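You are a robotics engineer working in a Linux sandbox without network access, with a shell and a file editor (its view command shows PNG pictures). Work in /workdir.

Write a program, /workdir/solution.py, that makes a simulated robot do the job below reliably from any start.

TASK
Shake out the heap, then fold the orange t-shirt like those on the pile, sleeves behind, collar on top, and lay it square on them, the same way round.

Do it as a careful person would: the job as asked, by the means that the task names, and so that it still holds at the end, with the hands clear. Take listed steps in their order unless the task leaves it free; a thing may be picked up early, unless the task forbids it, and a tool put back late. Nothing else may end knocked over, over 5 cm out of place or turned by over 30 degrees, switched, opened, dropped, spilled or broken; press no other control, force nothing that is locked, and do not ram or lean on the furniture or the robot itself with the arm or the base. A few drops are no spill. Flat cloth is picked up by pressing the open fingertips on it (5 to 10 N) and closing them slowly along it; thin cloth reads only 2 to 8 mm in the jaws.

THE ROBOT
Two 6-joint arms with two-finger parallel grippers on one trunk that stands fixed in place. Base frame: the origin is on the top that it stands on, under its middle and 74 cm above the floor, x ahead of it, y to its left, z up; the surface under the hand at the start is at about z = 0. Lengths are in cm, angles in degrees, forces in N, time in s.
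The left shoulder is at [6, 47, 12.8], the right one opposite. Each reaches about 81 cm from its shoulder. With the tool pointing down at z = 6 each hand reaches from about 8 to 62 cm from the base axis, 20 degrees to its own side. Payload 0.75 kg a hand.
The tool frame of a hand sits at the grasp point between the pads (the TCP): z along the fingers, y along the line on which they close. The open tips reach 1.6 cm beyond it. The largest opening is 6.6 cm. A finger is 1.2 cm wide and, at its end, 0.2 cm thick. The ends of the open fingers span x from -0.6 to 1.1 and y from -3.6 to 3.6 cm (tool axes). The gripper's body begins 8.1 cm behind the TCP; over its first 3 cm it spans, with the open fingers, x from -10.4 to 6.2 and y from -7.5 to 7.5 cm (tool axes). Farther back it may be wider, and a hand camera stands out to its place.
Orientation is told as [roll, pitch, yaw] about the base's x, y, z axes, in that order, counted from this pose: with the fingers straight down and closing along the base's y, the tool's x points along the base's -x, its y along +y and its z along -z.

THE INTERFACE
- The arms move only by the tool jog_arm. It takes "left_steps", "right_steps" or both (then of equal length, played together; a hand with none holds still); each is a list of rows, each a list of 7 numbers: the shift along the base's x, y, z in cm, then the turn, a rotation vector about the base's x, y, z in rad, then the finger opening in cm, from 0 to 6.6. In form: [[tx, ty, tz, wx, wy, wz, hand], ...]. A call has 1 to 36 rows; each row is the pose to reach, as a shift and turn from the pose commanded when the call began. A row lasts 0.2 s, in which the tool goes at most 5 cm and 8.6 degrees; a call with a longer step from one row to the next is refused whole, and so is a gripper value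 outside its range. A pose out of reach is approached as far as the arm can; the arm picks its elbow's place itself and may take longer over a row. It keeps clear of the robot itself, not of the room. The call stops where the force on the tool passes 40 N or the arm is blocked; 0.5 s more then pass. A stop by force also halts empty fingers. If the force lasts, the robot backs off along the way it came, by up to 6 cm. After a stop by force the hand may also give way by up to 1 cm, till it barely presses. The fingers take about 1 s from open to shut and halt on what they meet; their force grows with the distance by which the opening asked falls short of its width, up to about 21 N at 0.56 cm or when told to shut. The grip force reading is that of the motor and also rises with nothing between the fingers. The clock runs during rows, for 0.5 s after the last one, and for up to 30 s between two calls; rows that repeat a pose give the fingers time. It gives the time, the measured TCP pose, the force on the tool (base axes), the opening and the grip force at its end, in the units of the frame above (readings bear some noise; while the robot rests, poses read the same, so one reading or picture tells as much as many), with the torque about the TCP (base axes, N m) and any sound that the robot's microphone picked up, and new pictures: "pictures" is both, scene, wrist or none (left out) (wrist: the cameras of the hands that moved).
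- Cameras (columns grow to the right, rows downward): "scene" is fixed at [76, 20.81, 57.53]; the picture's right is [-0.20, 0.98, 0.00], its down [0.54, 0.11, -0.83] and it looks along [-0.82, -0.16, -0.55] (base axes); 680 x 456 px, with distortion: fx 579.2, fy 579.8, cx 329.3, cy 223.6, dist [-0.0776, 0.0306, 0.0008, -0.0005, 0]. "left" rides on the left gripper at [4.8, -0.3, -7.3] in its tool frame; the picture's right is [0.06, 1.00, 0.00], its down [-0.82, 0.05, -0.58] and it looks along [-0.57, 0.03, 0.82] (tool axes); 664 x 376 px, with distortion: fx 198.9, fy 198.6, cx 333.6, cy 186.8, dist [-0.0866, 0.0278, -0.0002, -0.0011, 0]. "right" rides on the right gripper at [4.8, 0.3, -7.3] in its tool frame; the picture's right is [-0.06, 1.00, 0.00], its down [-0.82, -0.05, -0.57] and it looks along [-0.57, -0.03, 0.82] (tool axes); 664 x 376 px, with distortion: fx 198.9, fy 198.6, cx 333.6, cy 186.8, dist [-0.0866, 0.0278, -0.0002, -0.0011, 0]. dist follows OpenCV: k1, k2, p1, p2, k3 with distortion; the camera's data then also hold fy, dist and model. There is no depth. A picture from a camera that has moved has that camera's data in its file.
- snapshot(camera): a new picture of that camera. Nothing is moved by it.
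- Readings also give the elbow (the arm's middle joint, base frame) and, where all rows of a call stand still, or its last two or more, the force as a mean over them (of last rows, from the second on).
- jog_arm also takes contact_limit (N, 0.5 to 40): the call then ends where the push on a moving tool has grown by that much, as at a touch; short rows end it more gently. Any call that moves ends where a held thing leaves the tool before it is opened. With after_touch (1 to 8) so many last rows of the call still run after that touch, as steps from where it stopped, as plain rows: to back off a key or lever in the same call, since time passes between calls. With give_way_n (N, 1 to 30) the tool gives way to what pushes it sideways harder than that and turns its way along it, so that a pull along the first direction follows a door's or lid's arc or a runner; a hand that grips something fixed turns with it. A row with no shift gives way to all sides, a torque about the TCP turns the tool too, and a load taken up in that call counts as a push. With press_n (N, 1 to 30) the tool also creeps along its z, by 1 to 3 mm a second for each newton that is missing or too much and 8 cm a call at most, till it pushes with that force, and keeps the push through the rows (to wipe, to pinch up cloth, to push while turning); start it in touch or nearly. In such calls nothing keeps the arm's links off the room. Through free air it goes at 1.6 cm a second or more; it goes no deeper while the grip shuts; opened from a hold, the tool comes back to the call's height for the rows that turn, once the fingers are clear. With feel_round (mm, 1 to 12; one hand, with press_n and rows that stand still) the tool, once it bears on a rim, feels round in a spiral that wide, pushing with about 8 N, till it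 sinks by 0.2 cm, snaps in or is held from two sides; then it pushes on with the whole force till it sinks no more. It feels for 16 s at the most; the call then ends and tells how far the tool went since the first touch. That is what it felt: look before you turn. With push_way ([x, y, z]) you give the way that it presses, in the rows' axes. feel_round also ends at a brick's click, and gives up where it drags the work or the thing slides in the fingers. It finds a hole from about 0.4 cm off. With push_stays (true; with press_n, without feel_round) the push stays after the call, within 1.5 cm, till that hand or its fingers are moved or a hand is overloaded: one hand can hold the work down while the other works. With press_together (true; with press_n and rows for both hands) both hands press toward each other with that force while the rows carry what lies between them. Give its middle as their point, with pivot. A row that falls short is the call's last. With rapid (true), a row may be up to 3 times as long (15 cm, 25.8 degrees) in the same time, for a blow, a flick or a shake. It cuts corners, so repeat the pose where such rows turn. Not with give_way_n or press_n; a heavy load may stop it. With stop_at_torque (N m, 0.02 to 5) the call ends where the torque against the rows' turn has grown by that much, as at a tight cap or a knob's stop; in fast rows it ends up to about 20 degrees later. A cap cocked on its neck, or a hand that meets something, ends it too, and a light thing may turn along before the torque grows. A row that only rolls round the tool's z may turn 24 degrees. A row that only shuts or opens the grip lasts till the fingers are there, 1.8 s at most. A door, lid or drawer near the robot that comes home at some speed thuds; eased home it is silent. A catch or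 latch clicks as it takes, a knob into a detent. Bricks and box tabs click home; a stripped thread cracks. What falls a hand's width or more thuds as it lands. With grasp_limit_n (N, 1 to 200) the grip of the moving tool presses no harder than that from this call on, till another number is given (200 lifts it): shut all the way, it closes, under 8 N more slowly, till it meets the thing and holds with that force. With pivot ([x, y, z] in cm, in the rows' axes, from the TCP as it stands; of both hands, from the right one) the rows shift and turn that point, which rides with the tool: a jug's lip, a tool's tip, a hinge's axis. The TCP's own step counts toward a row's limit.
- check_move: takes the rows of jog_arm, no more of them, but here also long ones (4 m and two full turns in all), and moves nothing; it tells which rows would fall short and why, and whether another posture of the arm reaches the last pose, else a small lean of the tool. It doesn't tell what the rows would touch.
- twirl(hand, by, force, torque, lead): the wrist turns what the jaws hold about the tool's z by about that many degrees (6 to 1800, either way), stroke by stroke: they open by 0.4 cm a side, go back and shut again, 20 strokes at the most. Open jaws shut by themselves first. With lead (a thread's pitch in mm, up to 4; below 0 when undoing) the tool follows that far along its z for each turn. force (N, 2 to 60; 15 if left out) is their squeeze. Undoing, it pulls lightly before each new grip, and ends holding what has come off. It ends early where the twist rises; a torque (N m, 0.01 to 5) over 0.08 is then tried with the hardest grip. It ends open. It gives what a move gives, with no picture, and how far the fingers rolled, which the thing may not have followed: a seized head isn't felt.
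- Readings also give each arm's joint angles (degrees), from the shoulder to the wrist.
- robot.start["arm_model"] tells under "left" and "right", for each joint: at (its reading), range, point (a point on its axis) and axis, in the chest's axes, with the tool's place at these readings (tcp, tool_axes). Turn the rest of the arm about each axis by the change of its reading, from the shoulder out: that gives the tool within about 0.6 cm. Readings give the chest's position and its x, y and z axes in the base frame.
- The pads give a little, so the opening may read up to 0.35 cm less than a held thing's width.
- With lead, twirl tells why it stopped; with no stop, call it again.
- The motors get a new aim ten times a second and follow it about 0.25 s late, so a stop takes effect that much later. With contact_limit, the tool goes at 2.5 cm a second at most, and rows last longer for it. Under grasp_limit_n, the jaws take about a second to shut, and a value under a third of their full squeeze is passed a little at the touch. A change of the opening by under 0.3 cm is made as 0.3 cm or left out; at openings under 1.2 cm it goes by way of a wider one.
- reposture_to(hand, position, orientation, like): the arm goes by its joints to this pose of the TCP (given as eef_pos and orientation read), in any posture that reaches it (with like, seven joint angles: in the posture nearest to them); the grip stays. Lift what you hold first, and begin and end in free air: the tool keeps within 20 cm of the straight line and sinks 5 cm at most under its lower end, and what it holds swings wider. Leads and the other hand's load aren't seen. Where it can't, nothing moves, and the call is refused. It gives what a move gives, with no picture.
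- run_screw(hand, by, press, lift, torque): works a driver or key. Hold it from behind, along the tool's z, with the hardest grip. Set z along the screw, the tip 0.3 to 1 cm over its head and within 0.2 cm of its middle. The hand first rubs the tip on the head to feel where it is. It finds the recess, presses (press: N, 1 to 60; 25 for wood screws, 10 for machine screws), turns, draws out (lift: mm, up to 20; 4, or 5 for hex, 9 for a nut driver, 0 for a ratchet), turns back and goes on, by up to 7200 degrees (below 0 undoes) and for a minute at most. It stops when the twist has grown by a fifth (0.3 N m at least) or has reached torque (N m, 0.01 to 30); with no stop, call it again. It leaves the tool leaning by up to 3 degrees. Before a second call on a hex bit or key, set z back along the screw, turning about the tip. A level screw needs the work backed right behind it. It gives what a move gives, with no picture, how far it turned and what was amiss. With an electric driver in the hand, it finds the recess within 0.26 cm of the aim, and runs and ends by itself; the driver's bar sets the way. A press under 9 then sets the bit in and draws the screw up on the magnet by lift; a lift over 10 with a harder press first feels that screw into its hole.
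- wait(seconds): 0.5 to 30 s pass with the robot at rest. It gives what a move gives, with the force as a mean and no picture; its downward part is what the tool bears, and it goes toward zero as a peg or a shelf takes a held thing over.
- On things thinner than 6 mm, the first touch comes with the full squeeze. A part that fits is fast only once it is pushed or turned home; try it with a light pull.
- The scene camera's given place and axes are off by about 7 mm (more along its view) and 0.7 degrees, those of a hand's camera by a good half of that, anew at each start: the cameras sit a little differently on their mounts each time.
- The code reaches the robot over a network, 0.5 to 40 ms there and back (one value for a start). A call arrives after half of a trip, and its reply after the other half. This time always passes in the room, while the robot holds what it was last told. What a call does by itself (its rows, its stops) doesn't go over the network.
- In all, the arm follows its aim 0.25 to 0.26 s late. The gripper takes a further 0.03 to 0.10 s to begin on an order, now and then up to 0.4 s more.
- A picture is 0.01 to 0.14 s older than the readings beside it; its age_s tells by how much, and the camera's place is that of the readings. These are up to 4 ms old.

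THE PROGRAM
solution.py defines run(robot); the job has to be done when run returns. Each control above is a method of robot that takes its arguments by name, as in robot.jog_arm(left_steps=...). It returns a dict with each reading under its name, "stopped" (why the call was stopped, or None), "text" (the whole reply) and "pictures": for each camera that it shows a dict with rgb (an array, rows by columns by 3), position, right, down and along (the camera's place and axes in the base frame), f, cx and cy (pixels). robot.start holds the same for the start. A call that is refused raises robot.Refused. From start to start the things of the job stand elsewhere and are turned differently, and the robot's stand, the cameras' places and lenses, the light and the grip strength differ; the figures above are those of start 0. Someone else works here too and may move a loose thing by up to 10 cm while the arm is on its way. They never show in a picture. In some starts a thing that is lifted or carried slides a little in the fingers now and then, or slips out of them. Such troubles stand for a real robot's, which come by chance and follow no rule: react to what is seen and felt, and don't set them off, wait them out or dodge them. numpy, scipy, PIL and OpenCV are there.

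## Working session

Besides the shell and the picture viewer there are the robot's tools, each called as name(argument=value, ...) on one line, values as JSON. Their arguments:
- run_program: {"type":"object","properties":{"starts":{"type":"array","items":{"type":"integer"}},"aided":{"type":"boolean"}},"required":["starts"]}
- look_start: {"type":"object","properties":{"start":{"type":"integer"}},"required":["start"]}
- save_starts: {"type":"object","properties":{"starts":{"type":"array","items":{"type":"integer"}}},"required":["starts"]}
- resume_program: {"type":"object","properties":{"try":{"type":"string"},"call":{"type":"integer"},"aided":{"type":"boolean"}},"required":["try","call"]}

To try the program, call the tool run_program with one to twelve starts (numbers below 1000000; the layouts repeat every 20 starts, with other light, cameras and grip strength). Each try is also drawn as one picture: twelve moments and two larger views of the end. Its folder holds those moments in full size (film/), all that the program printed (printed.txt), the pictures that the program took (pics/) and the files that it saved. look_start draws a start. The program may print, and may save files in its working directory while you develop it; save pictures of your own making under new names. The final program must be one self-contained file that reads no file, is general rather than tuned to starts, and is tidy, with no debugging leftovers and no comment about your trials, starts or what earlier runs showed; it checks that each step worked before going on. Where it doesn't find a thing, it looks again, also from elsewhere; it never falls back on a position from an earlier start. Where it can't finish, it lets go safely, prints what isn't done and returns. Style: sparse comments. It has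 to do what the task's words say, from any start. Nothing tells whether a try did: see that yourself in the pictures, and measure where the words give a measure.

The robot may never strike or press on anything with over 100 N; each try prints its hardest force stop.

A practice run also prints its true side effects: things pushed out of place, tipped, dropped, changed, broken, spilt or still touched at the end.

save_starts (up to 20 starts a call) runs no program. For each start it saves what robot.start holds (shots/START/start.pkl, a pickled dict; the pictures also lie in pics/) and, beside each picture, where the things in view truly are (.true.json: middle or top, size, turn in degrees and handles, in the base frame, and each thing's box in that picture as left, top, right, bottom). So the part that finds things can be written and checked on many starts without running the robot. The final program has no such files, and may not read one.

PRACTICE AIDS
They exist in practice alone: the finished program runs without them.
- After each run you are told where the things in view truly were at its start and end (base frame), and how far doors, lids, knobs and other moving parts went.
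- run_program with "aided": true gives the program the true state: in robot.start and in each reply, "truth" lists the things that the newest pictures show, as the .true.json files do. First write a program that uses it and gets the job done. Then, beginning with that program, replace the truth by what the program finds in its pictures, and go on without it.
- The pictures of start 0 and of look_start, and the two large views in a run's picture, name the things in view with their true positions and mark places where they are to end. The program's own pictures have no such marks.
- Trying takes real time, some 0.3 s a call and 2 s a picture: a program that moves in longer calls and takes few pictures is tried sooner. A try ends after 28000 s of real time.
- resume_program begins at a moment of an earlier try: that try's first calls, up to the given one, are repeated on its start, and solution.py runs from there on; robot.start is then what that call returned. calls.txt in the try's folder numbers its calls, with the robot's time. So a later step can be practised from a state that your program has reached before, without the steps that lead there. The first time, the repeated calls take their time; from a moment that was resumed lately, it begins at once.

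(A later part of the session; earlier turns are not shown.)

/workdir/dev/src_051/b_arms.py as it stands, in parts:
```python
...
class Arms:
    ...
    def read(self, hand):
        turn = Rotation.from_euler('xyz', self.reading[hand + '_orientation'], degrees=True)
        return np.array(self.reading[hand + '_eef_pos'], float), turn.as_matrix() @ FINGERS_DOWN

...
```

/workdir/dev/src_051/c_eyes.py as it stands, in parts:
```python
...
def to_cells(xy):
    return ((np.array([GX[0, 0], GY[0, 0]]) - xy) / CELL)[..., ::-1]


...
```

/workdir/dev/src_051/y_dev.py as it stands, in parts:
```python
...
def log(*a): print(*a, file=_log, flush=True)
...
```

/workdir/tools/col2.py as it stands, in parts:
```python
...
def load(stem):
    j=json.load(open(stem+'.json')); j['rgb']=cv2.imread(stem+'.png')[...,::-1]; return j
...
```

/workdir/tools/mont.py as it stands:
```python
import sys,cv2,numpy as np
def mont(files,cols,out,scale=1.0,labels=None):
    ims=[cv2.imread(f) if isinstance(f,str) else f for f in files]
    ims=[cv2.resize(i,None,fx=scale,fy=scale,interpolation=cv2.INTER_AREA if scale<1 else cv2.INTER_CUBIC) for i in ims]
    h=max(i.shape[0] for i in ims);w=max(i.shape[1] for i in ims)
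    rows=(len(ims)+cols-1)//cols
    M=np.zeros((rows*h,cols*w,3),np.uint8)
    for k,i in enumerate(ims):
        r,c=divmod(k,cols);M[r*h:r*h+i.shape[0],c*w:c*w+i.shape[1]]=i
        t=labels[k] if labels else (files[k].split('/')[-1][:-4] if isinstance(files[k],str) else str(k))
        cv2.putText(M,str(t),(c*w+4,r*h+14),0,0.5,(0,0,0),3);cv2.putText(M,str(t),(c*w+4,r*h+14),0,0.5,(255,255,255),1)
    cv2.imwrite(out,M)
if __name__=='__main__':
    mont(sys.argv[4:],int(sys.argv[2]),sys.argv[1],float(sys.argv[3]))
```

View /workdir/v/a.png

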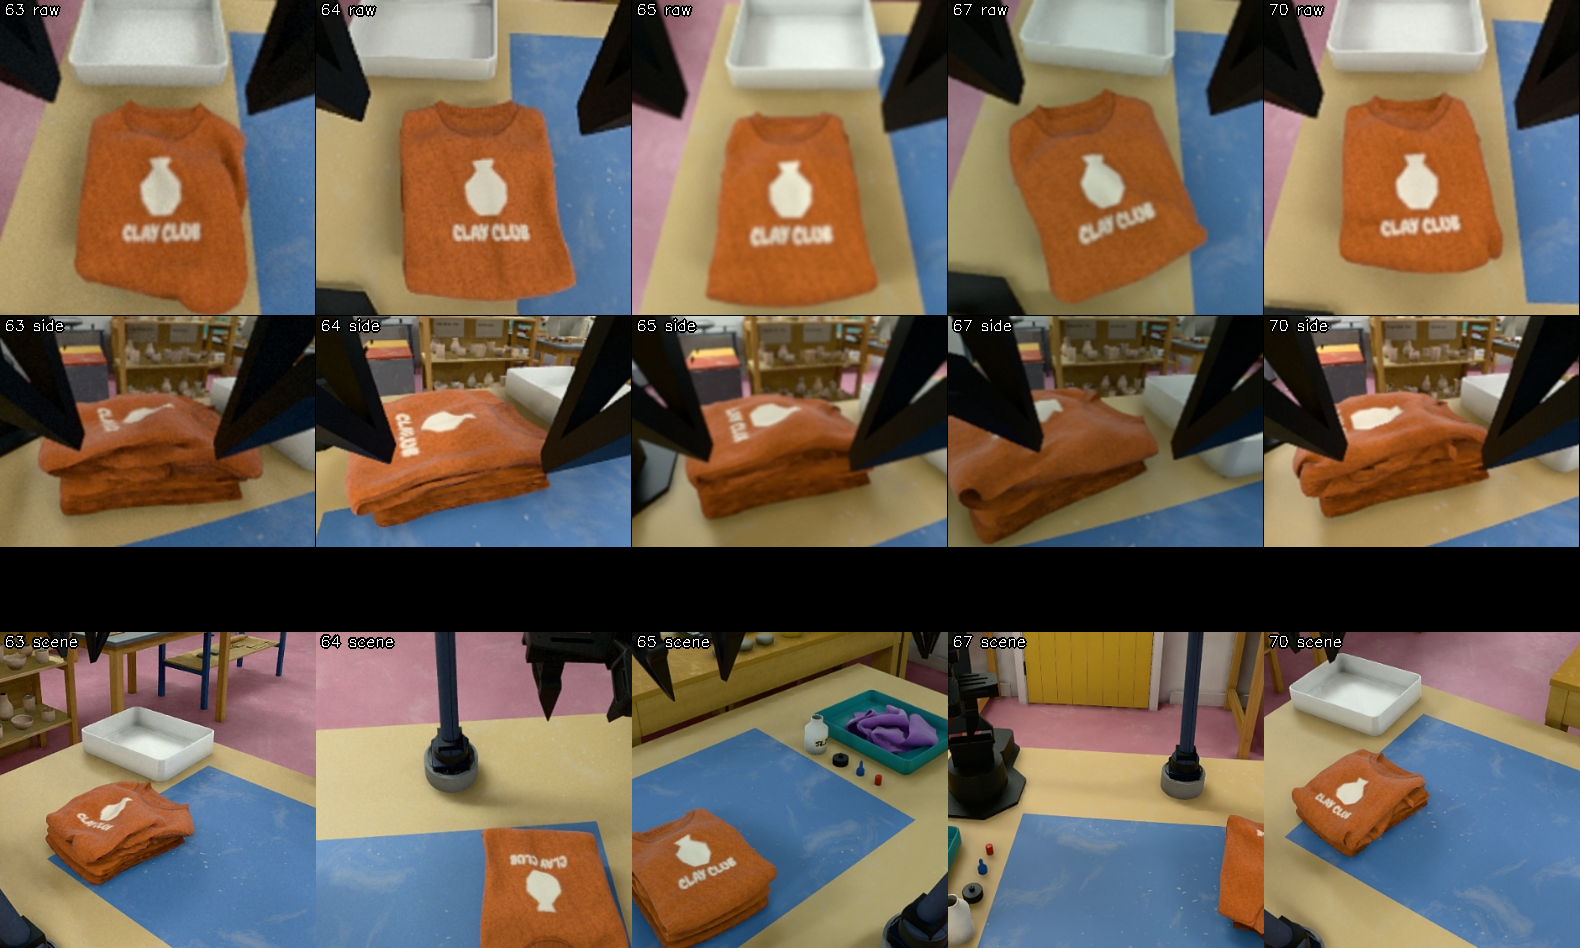

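View /workdir/v/b.png

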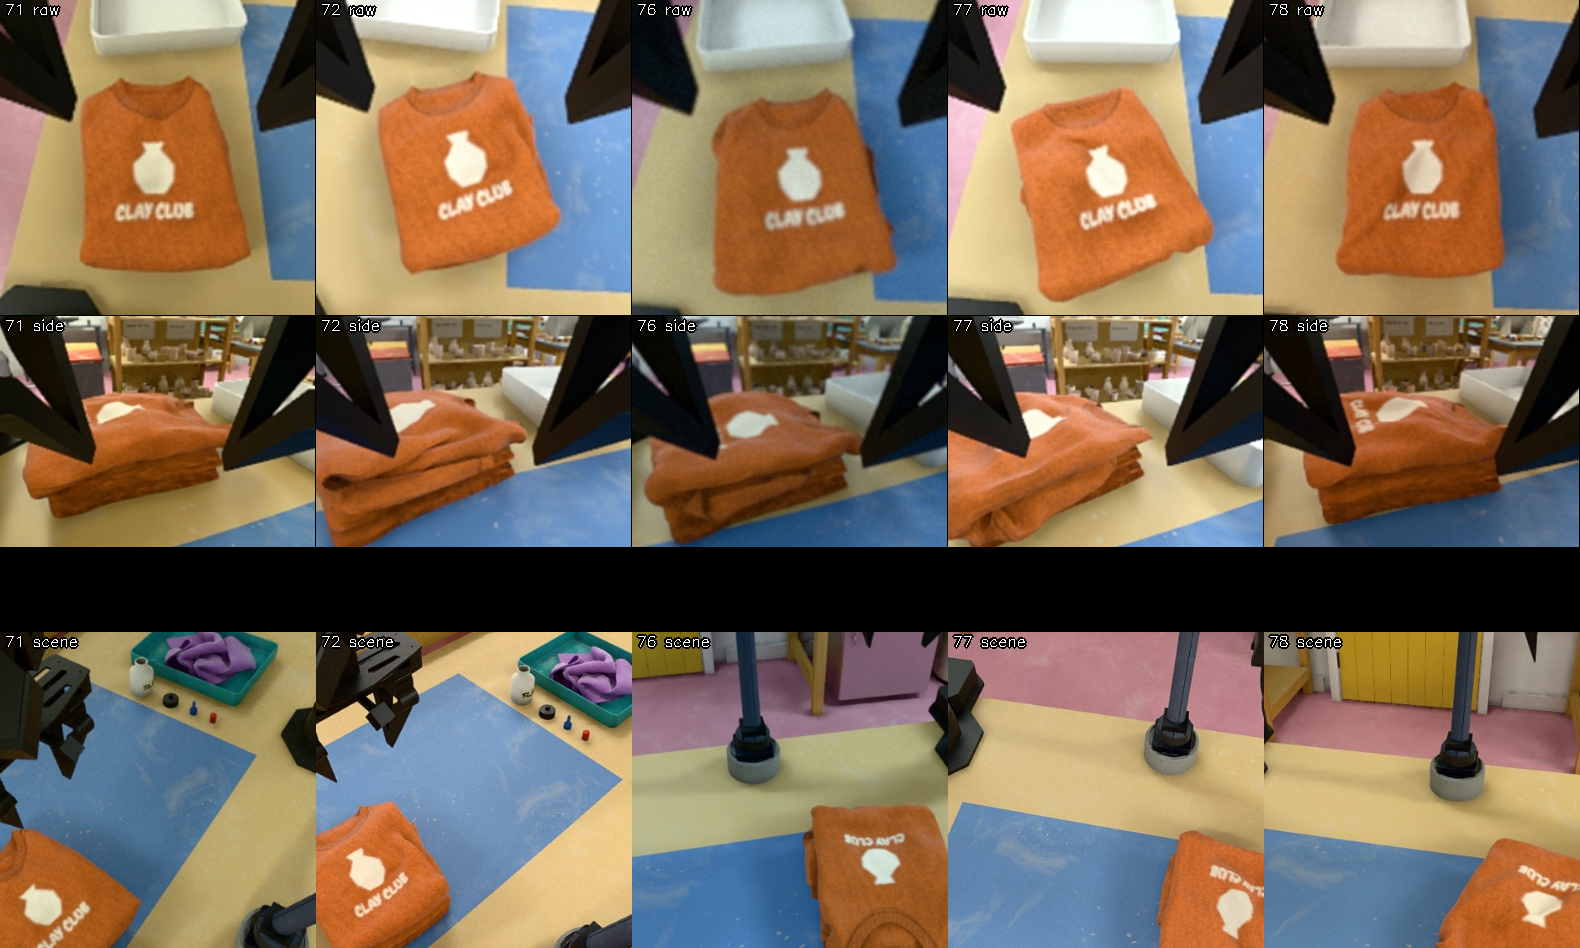

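```bash
cd /workdir && cat tools/folds.py; K=64,66,68 COLS=12 python3 tools/seq.py '051_*' 0.62; python3 - <<'E'
exec(open('/workdir/tools/data.py').read())
ims=[];n=[]
for k in (66,68):
  d=f'runs/051_start{k}'
  for f in sorted(glob.glob(d+'/s*_laid.png'))[-1:]:
    c=int(f.split('/s')[-1][:3]); ims+=[cv2.imread(sorted(glob.glob(d+'/s*_hang.png'))[0]),cv2.resize(cv2.imread(f'{d}/q{c-1:03d}.png')[110:290,140:330],None,fx=2.5,fy=2.5),cv2.imread(f)]; n+=[str(k)]*3
mont(ims,3,'v/b.png',.9,n)
E
for k in 64 68; do grep -B16 'catch no cloth' runs/051_start$k/log.txt | cut -c1-170; done
```

```text
# usage: folds.py RUN starts scale : per fold attempt: flat, strip, packet, ready packet, laid
exec(open('/workdir/tools/data.py').read())
ims=[];n=[]
for k in sys.argv[2].split(','):
    d='runs/%s_start%s'%(sys.argv[1],k); L=[l.strip() for l in open(d+'/log.txt')]; seq=[]; last=None; lastcall=0; on=False; out=[]
    for l in L:
        m=re.match(r'#(\d+)',l)
        if m: lastcall=int(m.group(1))
        if l.startswith('SURVEY'):
            last=l.split()[1]
            if on: seq.append(last)
        if l.startswith('FOLD'):
            if not on: seq=[last]; on=True; nf=0
            nf=len(seq)
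        if l.startswith('LAID') and on: out.append([seq[0]]+seq[nf:nf+2]+[seq[-1] if len(seq)>nf+2 else None,'q%03d'%lastcall]); on=False
        if l.startswith('TROUBLE') and on: out.append(([seq[0]]+seq[nf:nf+2]+[seq[-1] if len(seq)>nf+2 else None]+[None]*3)[:5]); on=False
    for row in out:
        for f in row:
            if not f: ims.append(np.zeros((10,10,3),np.uint8)); n.append(''); continue
            im=cv2.imread(f'{d}/{f}.png')
            if f[0]=='o':
                D=pickle.load(open(f'{d}/{f}.pkl','rb')); y0=int(to_cells(np.array([0,D['lane']]))[0]); c=lambda p: tuple(int(v) for v in np.round(to_cells(np.array(p[:2],float))))
                for m in D['marks']: cv2.line(im,c(m[1]-2*m[2]),c(m[1]+2*m[2]),(255,255,255) if m[0]=='left' else (255,255,0),2)
                ims.append(im[45:320,y0-125:y0+125]); n.append('%s %s z%s'%(k,f,D['truth'] and D['truth']['top_z']))
            else: ims.append(im[75:350,110:360]); n.append(k+' '+f)
mont(ims,int(os.environ.get('C',10)),'v/a.png',float(sys.argv[3]),n)
#93 [pinch] t=258.3 r=1755 n=9 l [54.6  5.3  1.4] [  0 -28 -85] F[-6  4  8] w0.0 | r [55.1 -8.6  1.3] [ -2 -26  95] F[-4 -3  8] w0.43
#94 [pinch] t=259.7 r=1766 n=2 l [54.4  5.5  2.4] [ -1 -27 -85] F[-4  2 -2] w0.0 | r [54.7 -9.1  1.9] [  0 -25  94] F[ 2  1 -1] w0.29
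#95 [pinch] t=261.2 r=1776 n=2 l [54.4  5.5  2.4] [ -1 -27 -85] F[-2  1 -1] w4.01 | r [54.8 -9.1  1.9] [  0 -25  94] F[-1 -1 -2] w3.98
#96 [set_down] t=263.0 r=1783 n=6 l [54.   5.3  6.4] [  2 -28 -86] F[1 0 2] w4.01 | r [54.8 -9.3  5.1] [ -3 -26  94] F[4 3 1] w3.98
#97 [set_down] t=263.9 r=1787 n=2 l [53.7  5.6  1.8] [  0 -28 -86] F[ 1 -1  1] w4.01 | r [54.2 -9.1  1.6] [ -3 -26  95] F[-2 -2  2] w3.98
#98 [pinch] t=269.4 r=1833 n=9 l [54.1  5.5  1.4] [  0 -28 -85] F[-11  10   9] w0.0 | r [54.2 -8.   1.4] [ -3 -27  96] F[-7 -5  9] w0.36
#99 [pinch] t=271.2 r=1845 n=2 l [53.6  5.6  1.9] [ -2 -27 -85] F[ 7 -5  0] w0.0 | r [53.8 -8.4  1.7] [ -1 -26  94] F[-4 -3  1] w0.36
      > stopped in row 2 (left hand): the held thing left the tool; the commanded pose is now the measured one
#100 [pinch] t=272.5 r=1853 n=2 l [53.4  5.6  1.9] [ -2 -27 -84] F[ 1 -1 -2] w4.01 | r [53.8 -8.4  1.7] [ -1 -26  94] F[-3 -2  0] w3.96
#101 [set_down] t=274.2 r=1860 n=6 l [53.4  5.5  6.2] [  1 -28 -92] F[2 0 2] w4.01 | r [53.5 -8.9  5. ] [ -3 -26  95] F[2 0 2] w3.96
#102 [set_down] t=275.2 r=1863 n=2 l [53.   5.7  1.8] [  0 -28 -91] F[ 2 -1  3] w4.01 | r [53.4 -9.   1.3] [ -2 -27  95] F[2 1 7] w3.98
#103 [pinch] t=279.2 r=1898 n=9 l [53.1  5.3  1.4] [  0 -28 -91] F[0 0 2] w1.46 | r [53.5 -8.6  1.3] [ -2 -27  94] F[-3 -1  2] w1.49
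      > stopped in row 6 (left hand): the held thing left the tool; the commanded pose is now the measured one
#104 [pinch] t=282.7 r=1934 n=9 l [53.5  5.   1.4] [  0 -29 -91] F[-8  8  8] w0.0 | r [54.  -7.8  1.3] [ -4 -28  94] F[-7 -6 10] w0.53
#105 [pinch] t=283.6 r=1941 n=2 l [53.1  4.8  2.2] [ -1 -28 -91] F[-4  3 -2] w0.0 | r [53.5 -7.9  1.7] [ -2 -27  94] F[-3 -2 -2] w0.5
#106 [pinch] t=285.1 r=1952 n=2 l [53.2  4.8  2.4] [ -1 -28 -91] F[-3  3 -2] w4.01 | r [53.6 -7.9  1.9] [ -2 -27  94] F[3 1 0] w4.01
TROUBLE Slip('the jaws catch no cloth')
#336 [set_down] t=864.2 r=4232 n=15 l [54.5 -3.1  4.7] [ -1 -45 -70] F[ 2 -2  2] w3.92 | r [ 54.4 -18.7   5. ] [  1 -29  85] F[2 0 2] w4.17
#337 [set_down] t=865.6 r=4238 n=2 l [54.8 -3.8  1. ] [  1 -46 -70] F[-7  6  9] w3.92 | r [ 55.1 -18.6   2.1] [  0 -29  85] F[0 0 2] w3.87
#338 [pinch] t=875.1 r=4280 n=9 l [54.4 -4.8  1. ] [  2 -47 -71] F[-2  0  8] w0.0 | r [ 55.5 -18.4   1.6] [  0 -29  85] F[-5 -3  8] w0.36
#339 [pinch] t=876.0 r=4284 n=2 l [54.2 -4.3  1. ] [  0 -45 -70] F[ 0  0 -1] w0.0 | r [ 54.6 -18.2   1.9] [  2 -28  84] F[ 1  0 -4] w0.36
#340 [pinch] t=877.5 r=4289 n=2 l [54.4 -4.1  1.4] [  1 -44 -70] F[ 1 -2 -1] w4.0 | r [ 54.6 -18.1   2.8] [  2 -28  84] F[ 0  0 -4] w3.96
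#341 [set_down] t=879.2 r=4295 n=6 l [54.6 -3.9  5. ] [  2 -47 -77] F[ 2 -2  1] w4.0 | r [ 54.4 -18.2   7.1] [ -3 -30  87] F[1 0 2] w3.96
#342 [set_down] t=880.5 r=4299 n=3 l [54.1 -3.5  0.9] [  1 -46 -77] F[2 0 3] w4.0 | r [ 54.  -18.2   2.1] [  0 -29  86] F[1 0 3] w3.96
#343 [pinch] t=884.8 r=4316 n=9 l [53.9 -4.4  0.9] [  1 -46 -76] F[-11  10   8] w0.0 | r [ 54.  -17.6   1.8] [  0 -30  85] F[-8 -4  9] w0.81
#344 [pinch] t=885.7 r=4319 n=2 l [53.7 -4.   0.9] [  0 -44 -76] F[ 1 -1 -2] w0.0 | r [ 53.6 -17.9   2.2] [  2 -28  85] F[-1 -1 -4] w0.76
#345 [pinch] t=887.2 r=4324 n=2 l [53.6 -4.   1. ] [ -1 -44 -75] F[ 0  0 -3] w4.0 | r [ 53.6 -17.9   2.5] [  2 -28  84] F[ 1  2 -4] w3.98
#346 [set_down] t=888.9 r=4329 n=6 l [53.5 -3.9  6.3] [  3 -47 -78] F[ 1 -1  2] w4.0 | r [ 53.8 -18.1   7.3] [ -3 -30  86] F[2 1 3] w3.98
#347 [set_down] t=890.0 r=4332 n=3 l [53.3 -3.7  0.9] [  1 -46 -76] F[-7  7  9] w4.04 | r [ 53.  -18.4   2.1] [  0 -29  86] F[1 0 2] w3.98
#348 [pinch] t=894.9 r=4356 n=9 l [53.5 -4.2  0.9] [  1 -46 -76] F[-13  10  10] w0.0 | r [ 53.2 -17.6   1.8] [  0 -30  85] F[-3 -1 12] w1.0
#349 [pinch] t=896.7 r=4362 n=2 l [53.2 -3.9  1. ] [ -1 -44 -75] F[-3  2  1] w0.0 | r [ 52.7 -18.    2.1] [  2 -28  84] F[4 2 1] w0.7
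      > stopped in row 2 (left hand): the held thing left the tool; the commanded pose is now the measured one
#350 [pinch] t=898.0 r=4367 n=2 l [53.1 -3.9  1. ] [ -1 -44 -75] F[-2  1  0] w4.0 | r [ 52.4 -18.1   2.1] [  3 -28  84] F[-3 -1 -2] w4.0
TROUBLE Slip('the jaws catch no cloth')
```

View /workdir/v/a.png

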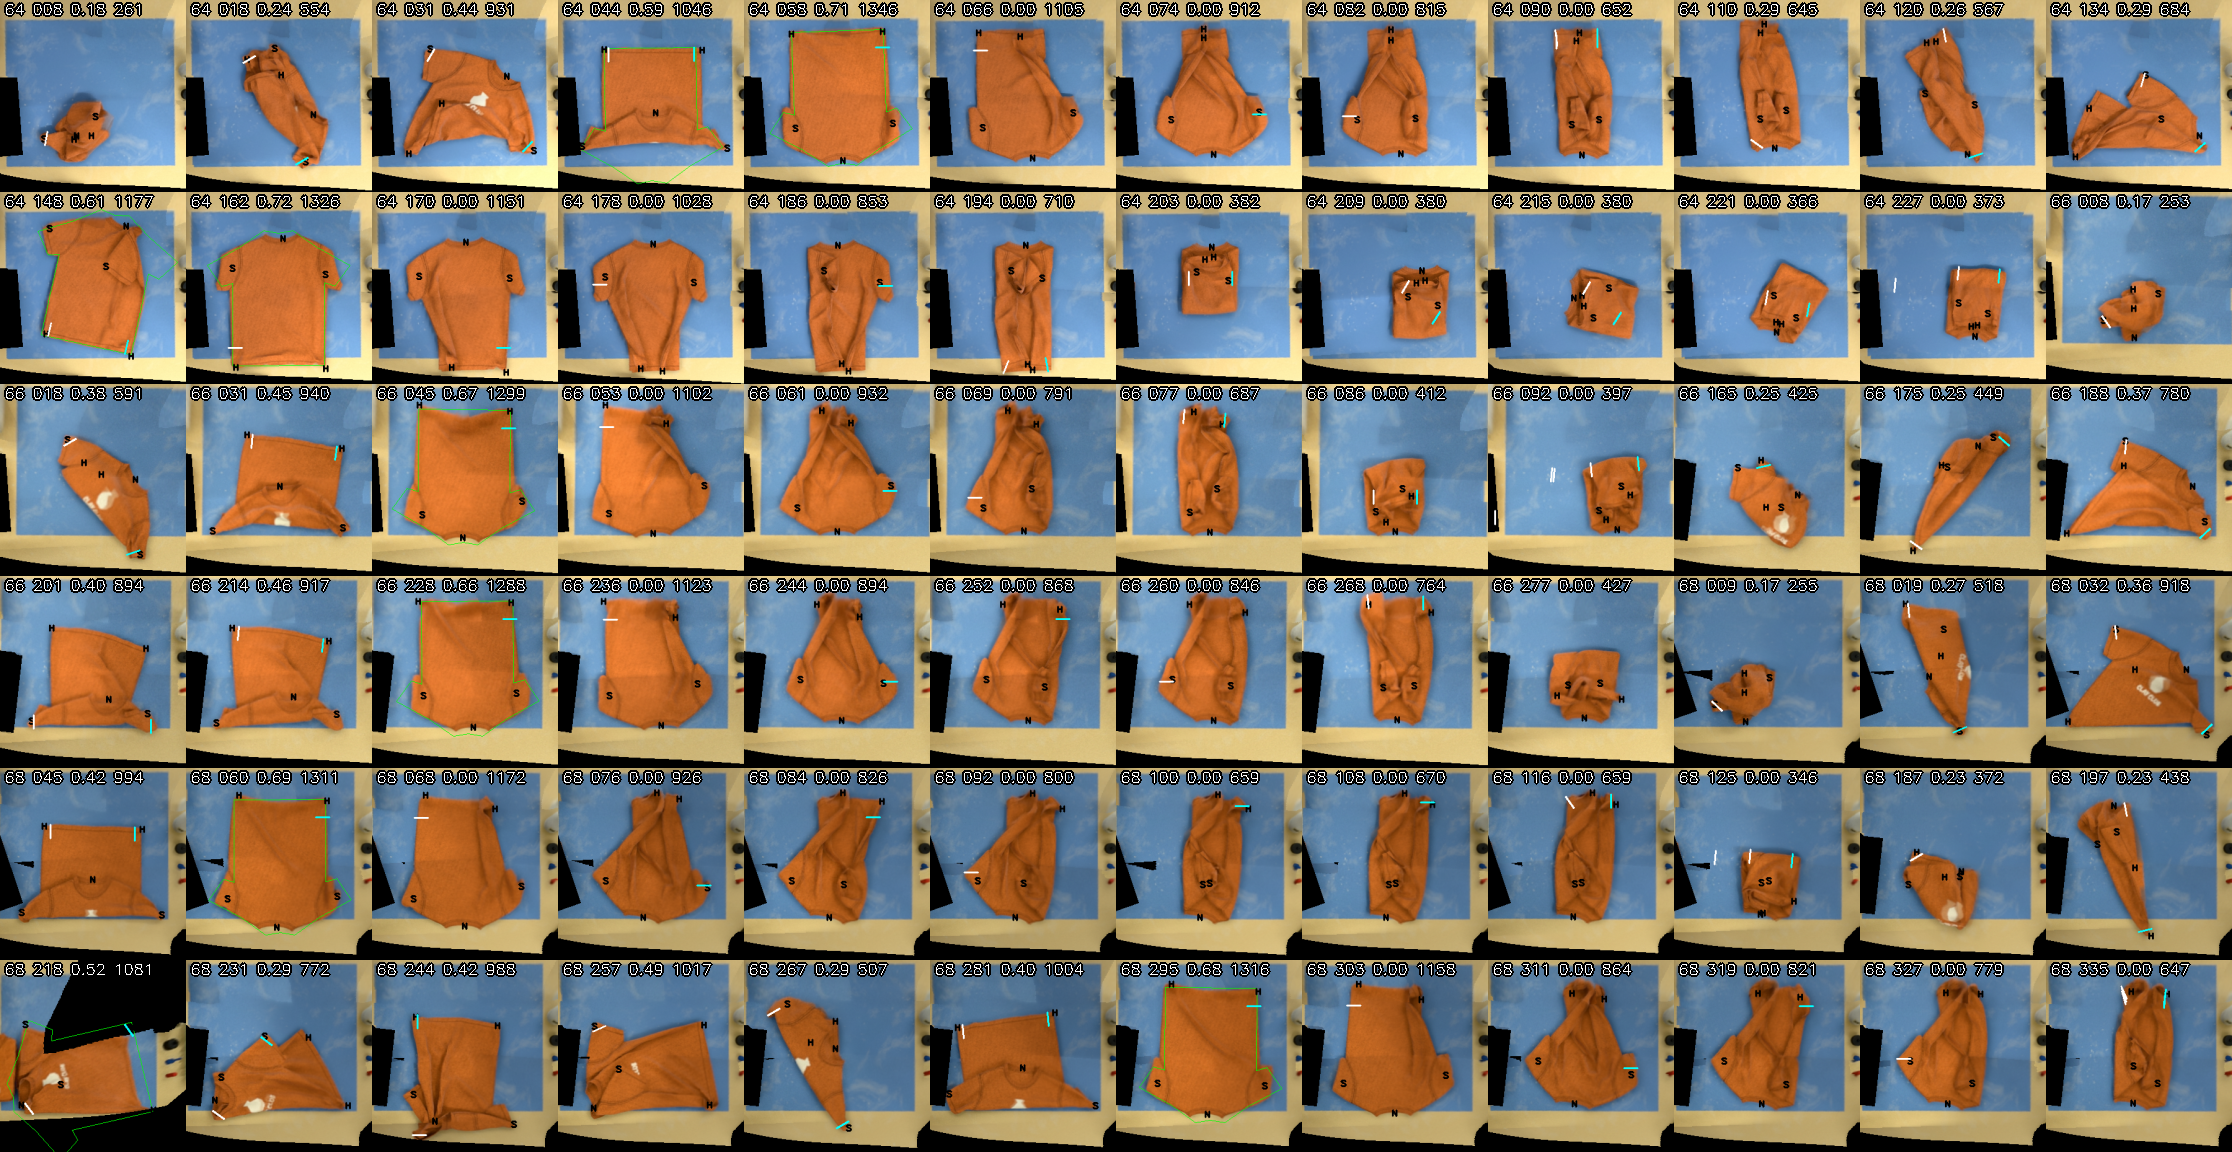

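View /workdir/v/b.png

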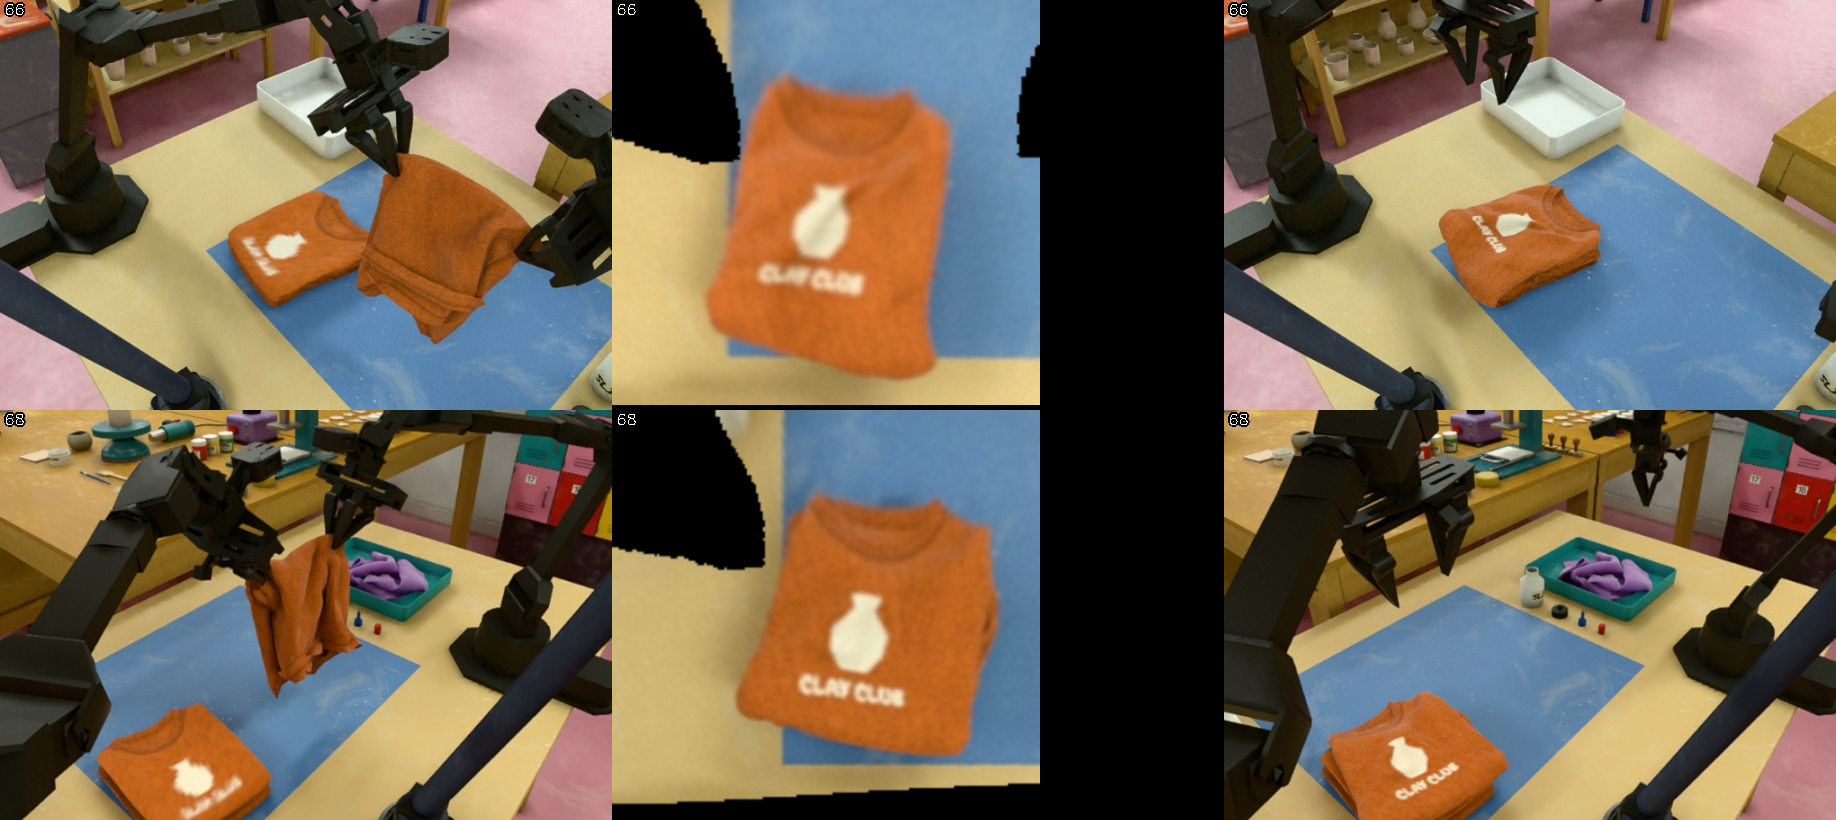

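```bash
cd /workdir && cat > tools/sides.py <<'E'
# usage: sides.py RUN starts scale : flat, after hem folds, strip, packet
exec(open('/workdir/tools/data.py').read())
ims=[];n=[]
for k in sys.argv[2].split(','):
    d='runs/%s_start%s'%(sys.argv[1],k); seqs=[]; on=False
    for l in open(d+'/log.txt'):
        if l.startswith('SURVEY'):
            last=l.split()[1]
            if on: seqs[-1].append(last)
        if l.startswith('FOLD'):
            if not on: seqs.append([last]); on=True; 
            nf=len(seqs[-1]); seqs[-1]=seqs[-1]; NF=nf
            if len(seqs[-1])>0: globals().setdefault('N',{})[(k,len(seqs))]=nf
        if l.startswith(('LAID','TROUBLE')): on=False
    for i,s in enumerate(seqs):
        nf=N[(k,i+1)]
        for f in [s[0],s[2],s[nf],s[nf+1] if len(s)>nf+1 else None]:
            if not f: ims.append(np.zeros((10,10,3),np.uint8)); n.append(''); continue
            im=cv2.imread(f'{d}/{f}.png'); D=pickle.load(open(f'{d}/{f}.pkl','rb')); y0=int(to_cells(np.array([0,D['lane']]))[0]); c=lambda p: tuple(int(v) for v in np.round(to_cells(np.array(p[:2],float))))
            for m in D['marks']: cv2.line(im,c(m[1]-2*m[2]),c(m[1]+2*m[2]),(255,255,255) if m[0]=='left' else (255,255,0),1)
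            if D['truth']:
                for p in D['truth']['own_corners'][:2]: cv2.circle(im,c(p),2,(0,0,0),-1)
            ims.append(im[50:315,y0-112:y0+112]); n.append('%s %s z%s'%(k,f,D['truth'] and D['truth']['top_z']))
mont(ims,int(os.environ.get('C',8)),'v/a.png',float(sys.argv[3]),n)
E
python3 tools/sides.py 051 63,64,65,66,67,68 1.05; cp v/a.png v/b.png;  python3 tools/sides.py 051 70,71,72,76,77,78 1.05
```

```text
(no output)
```

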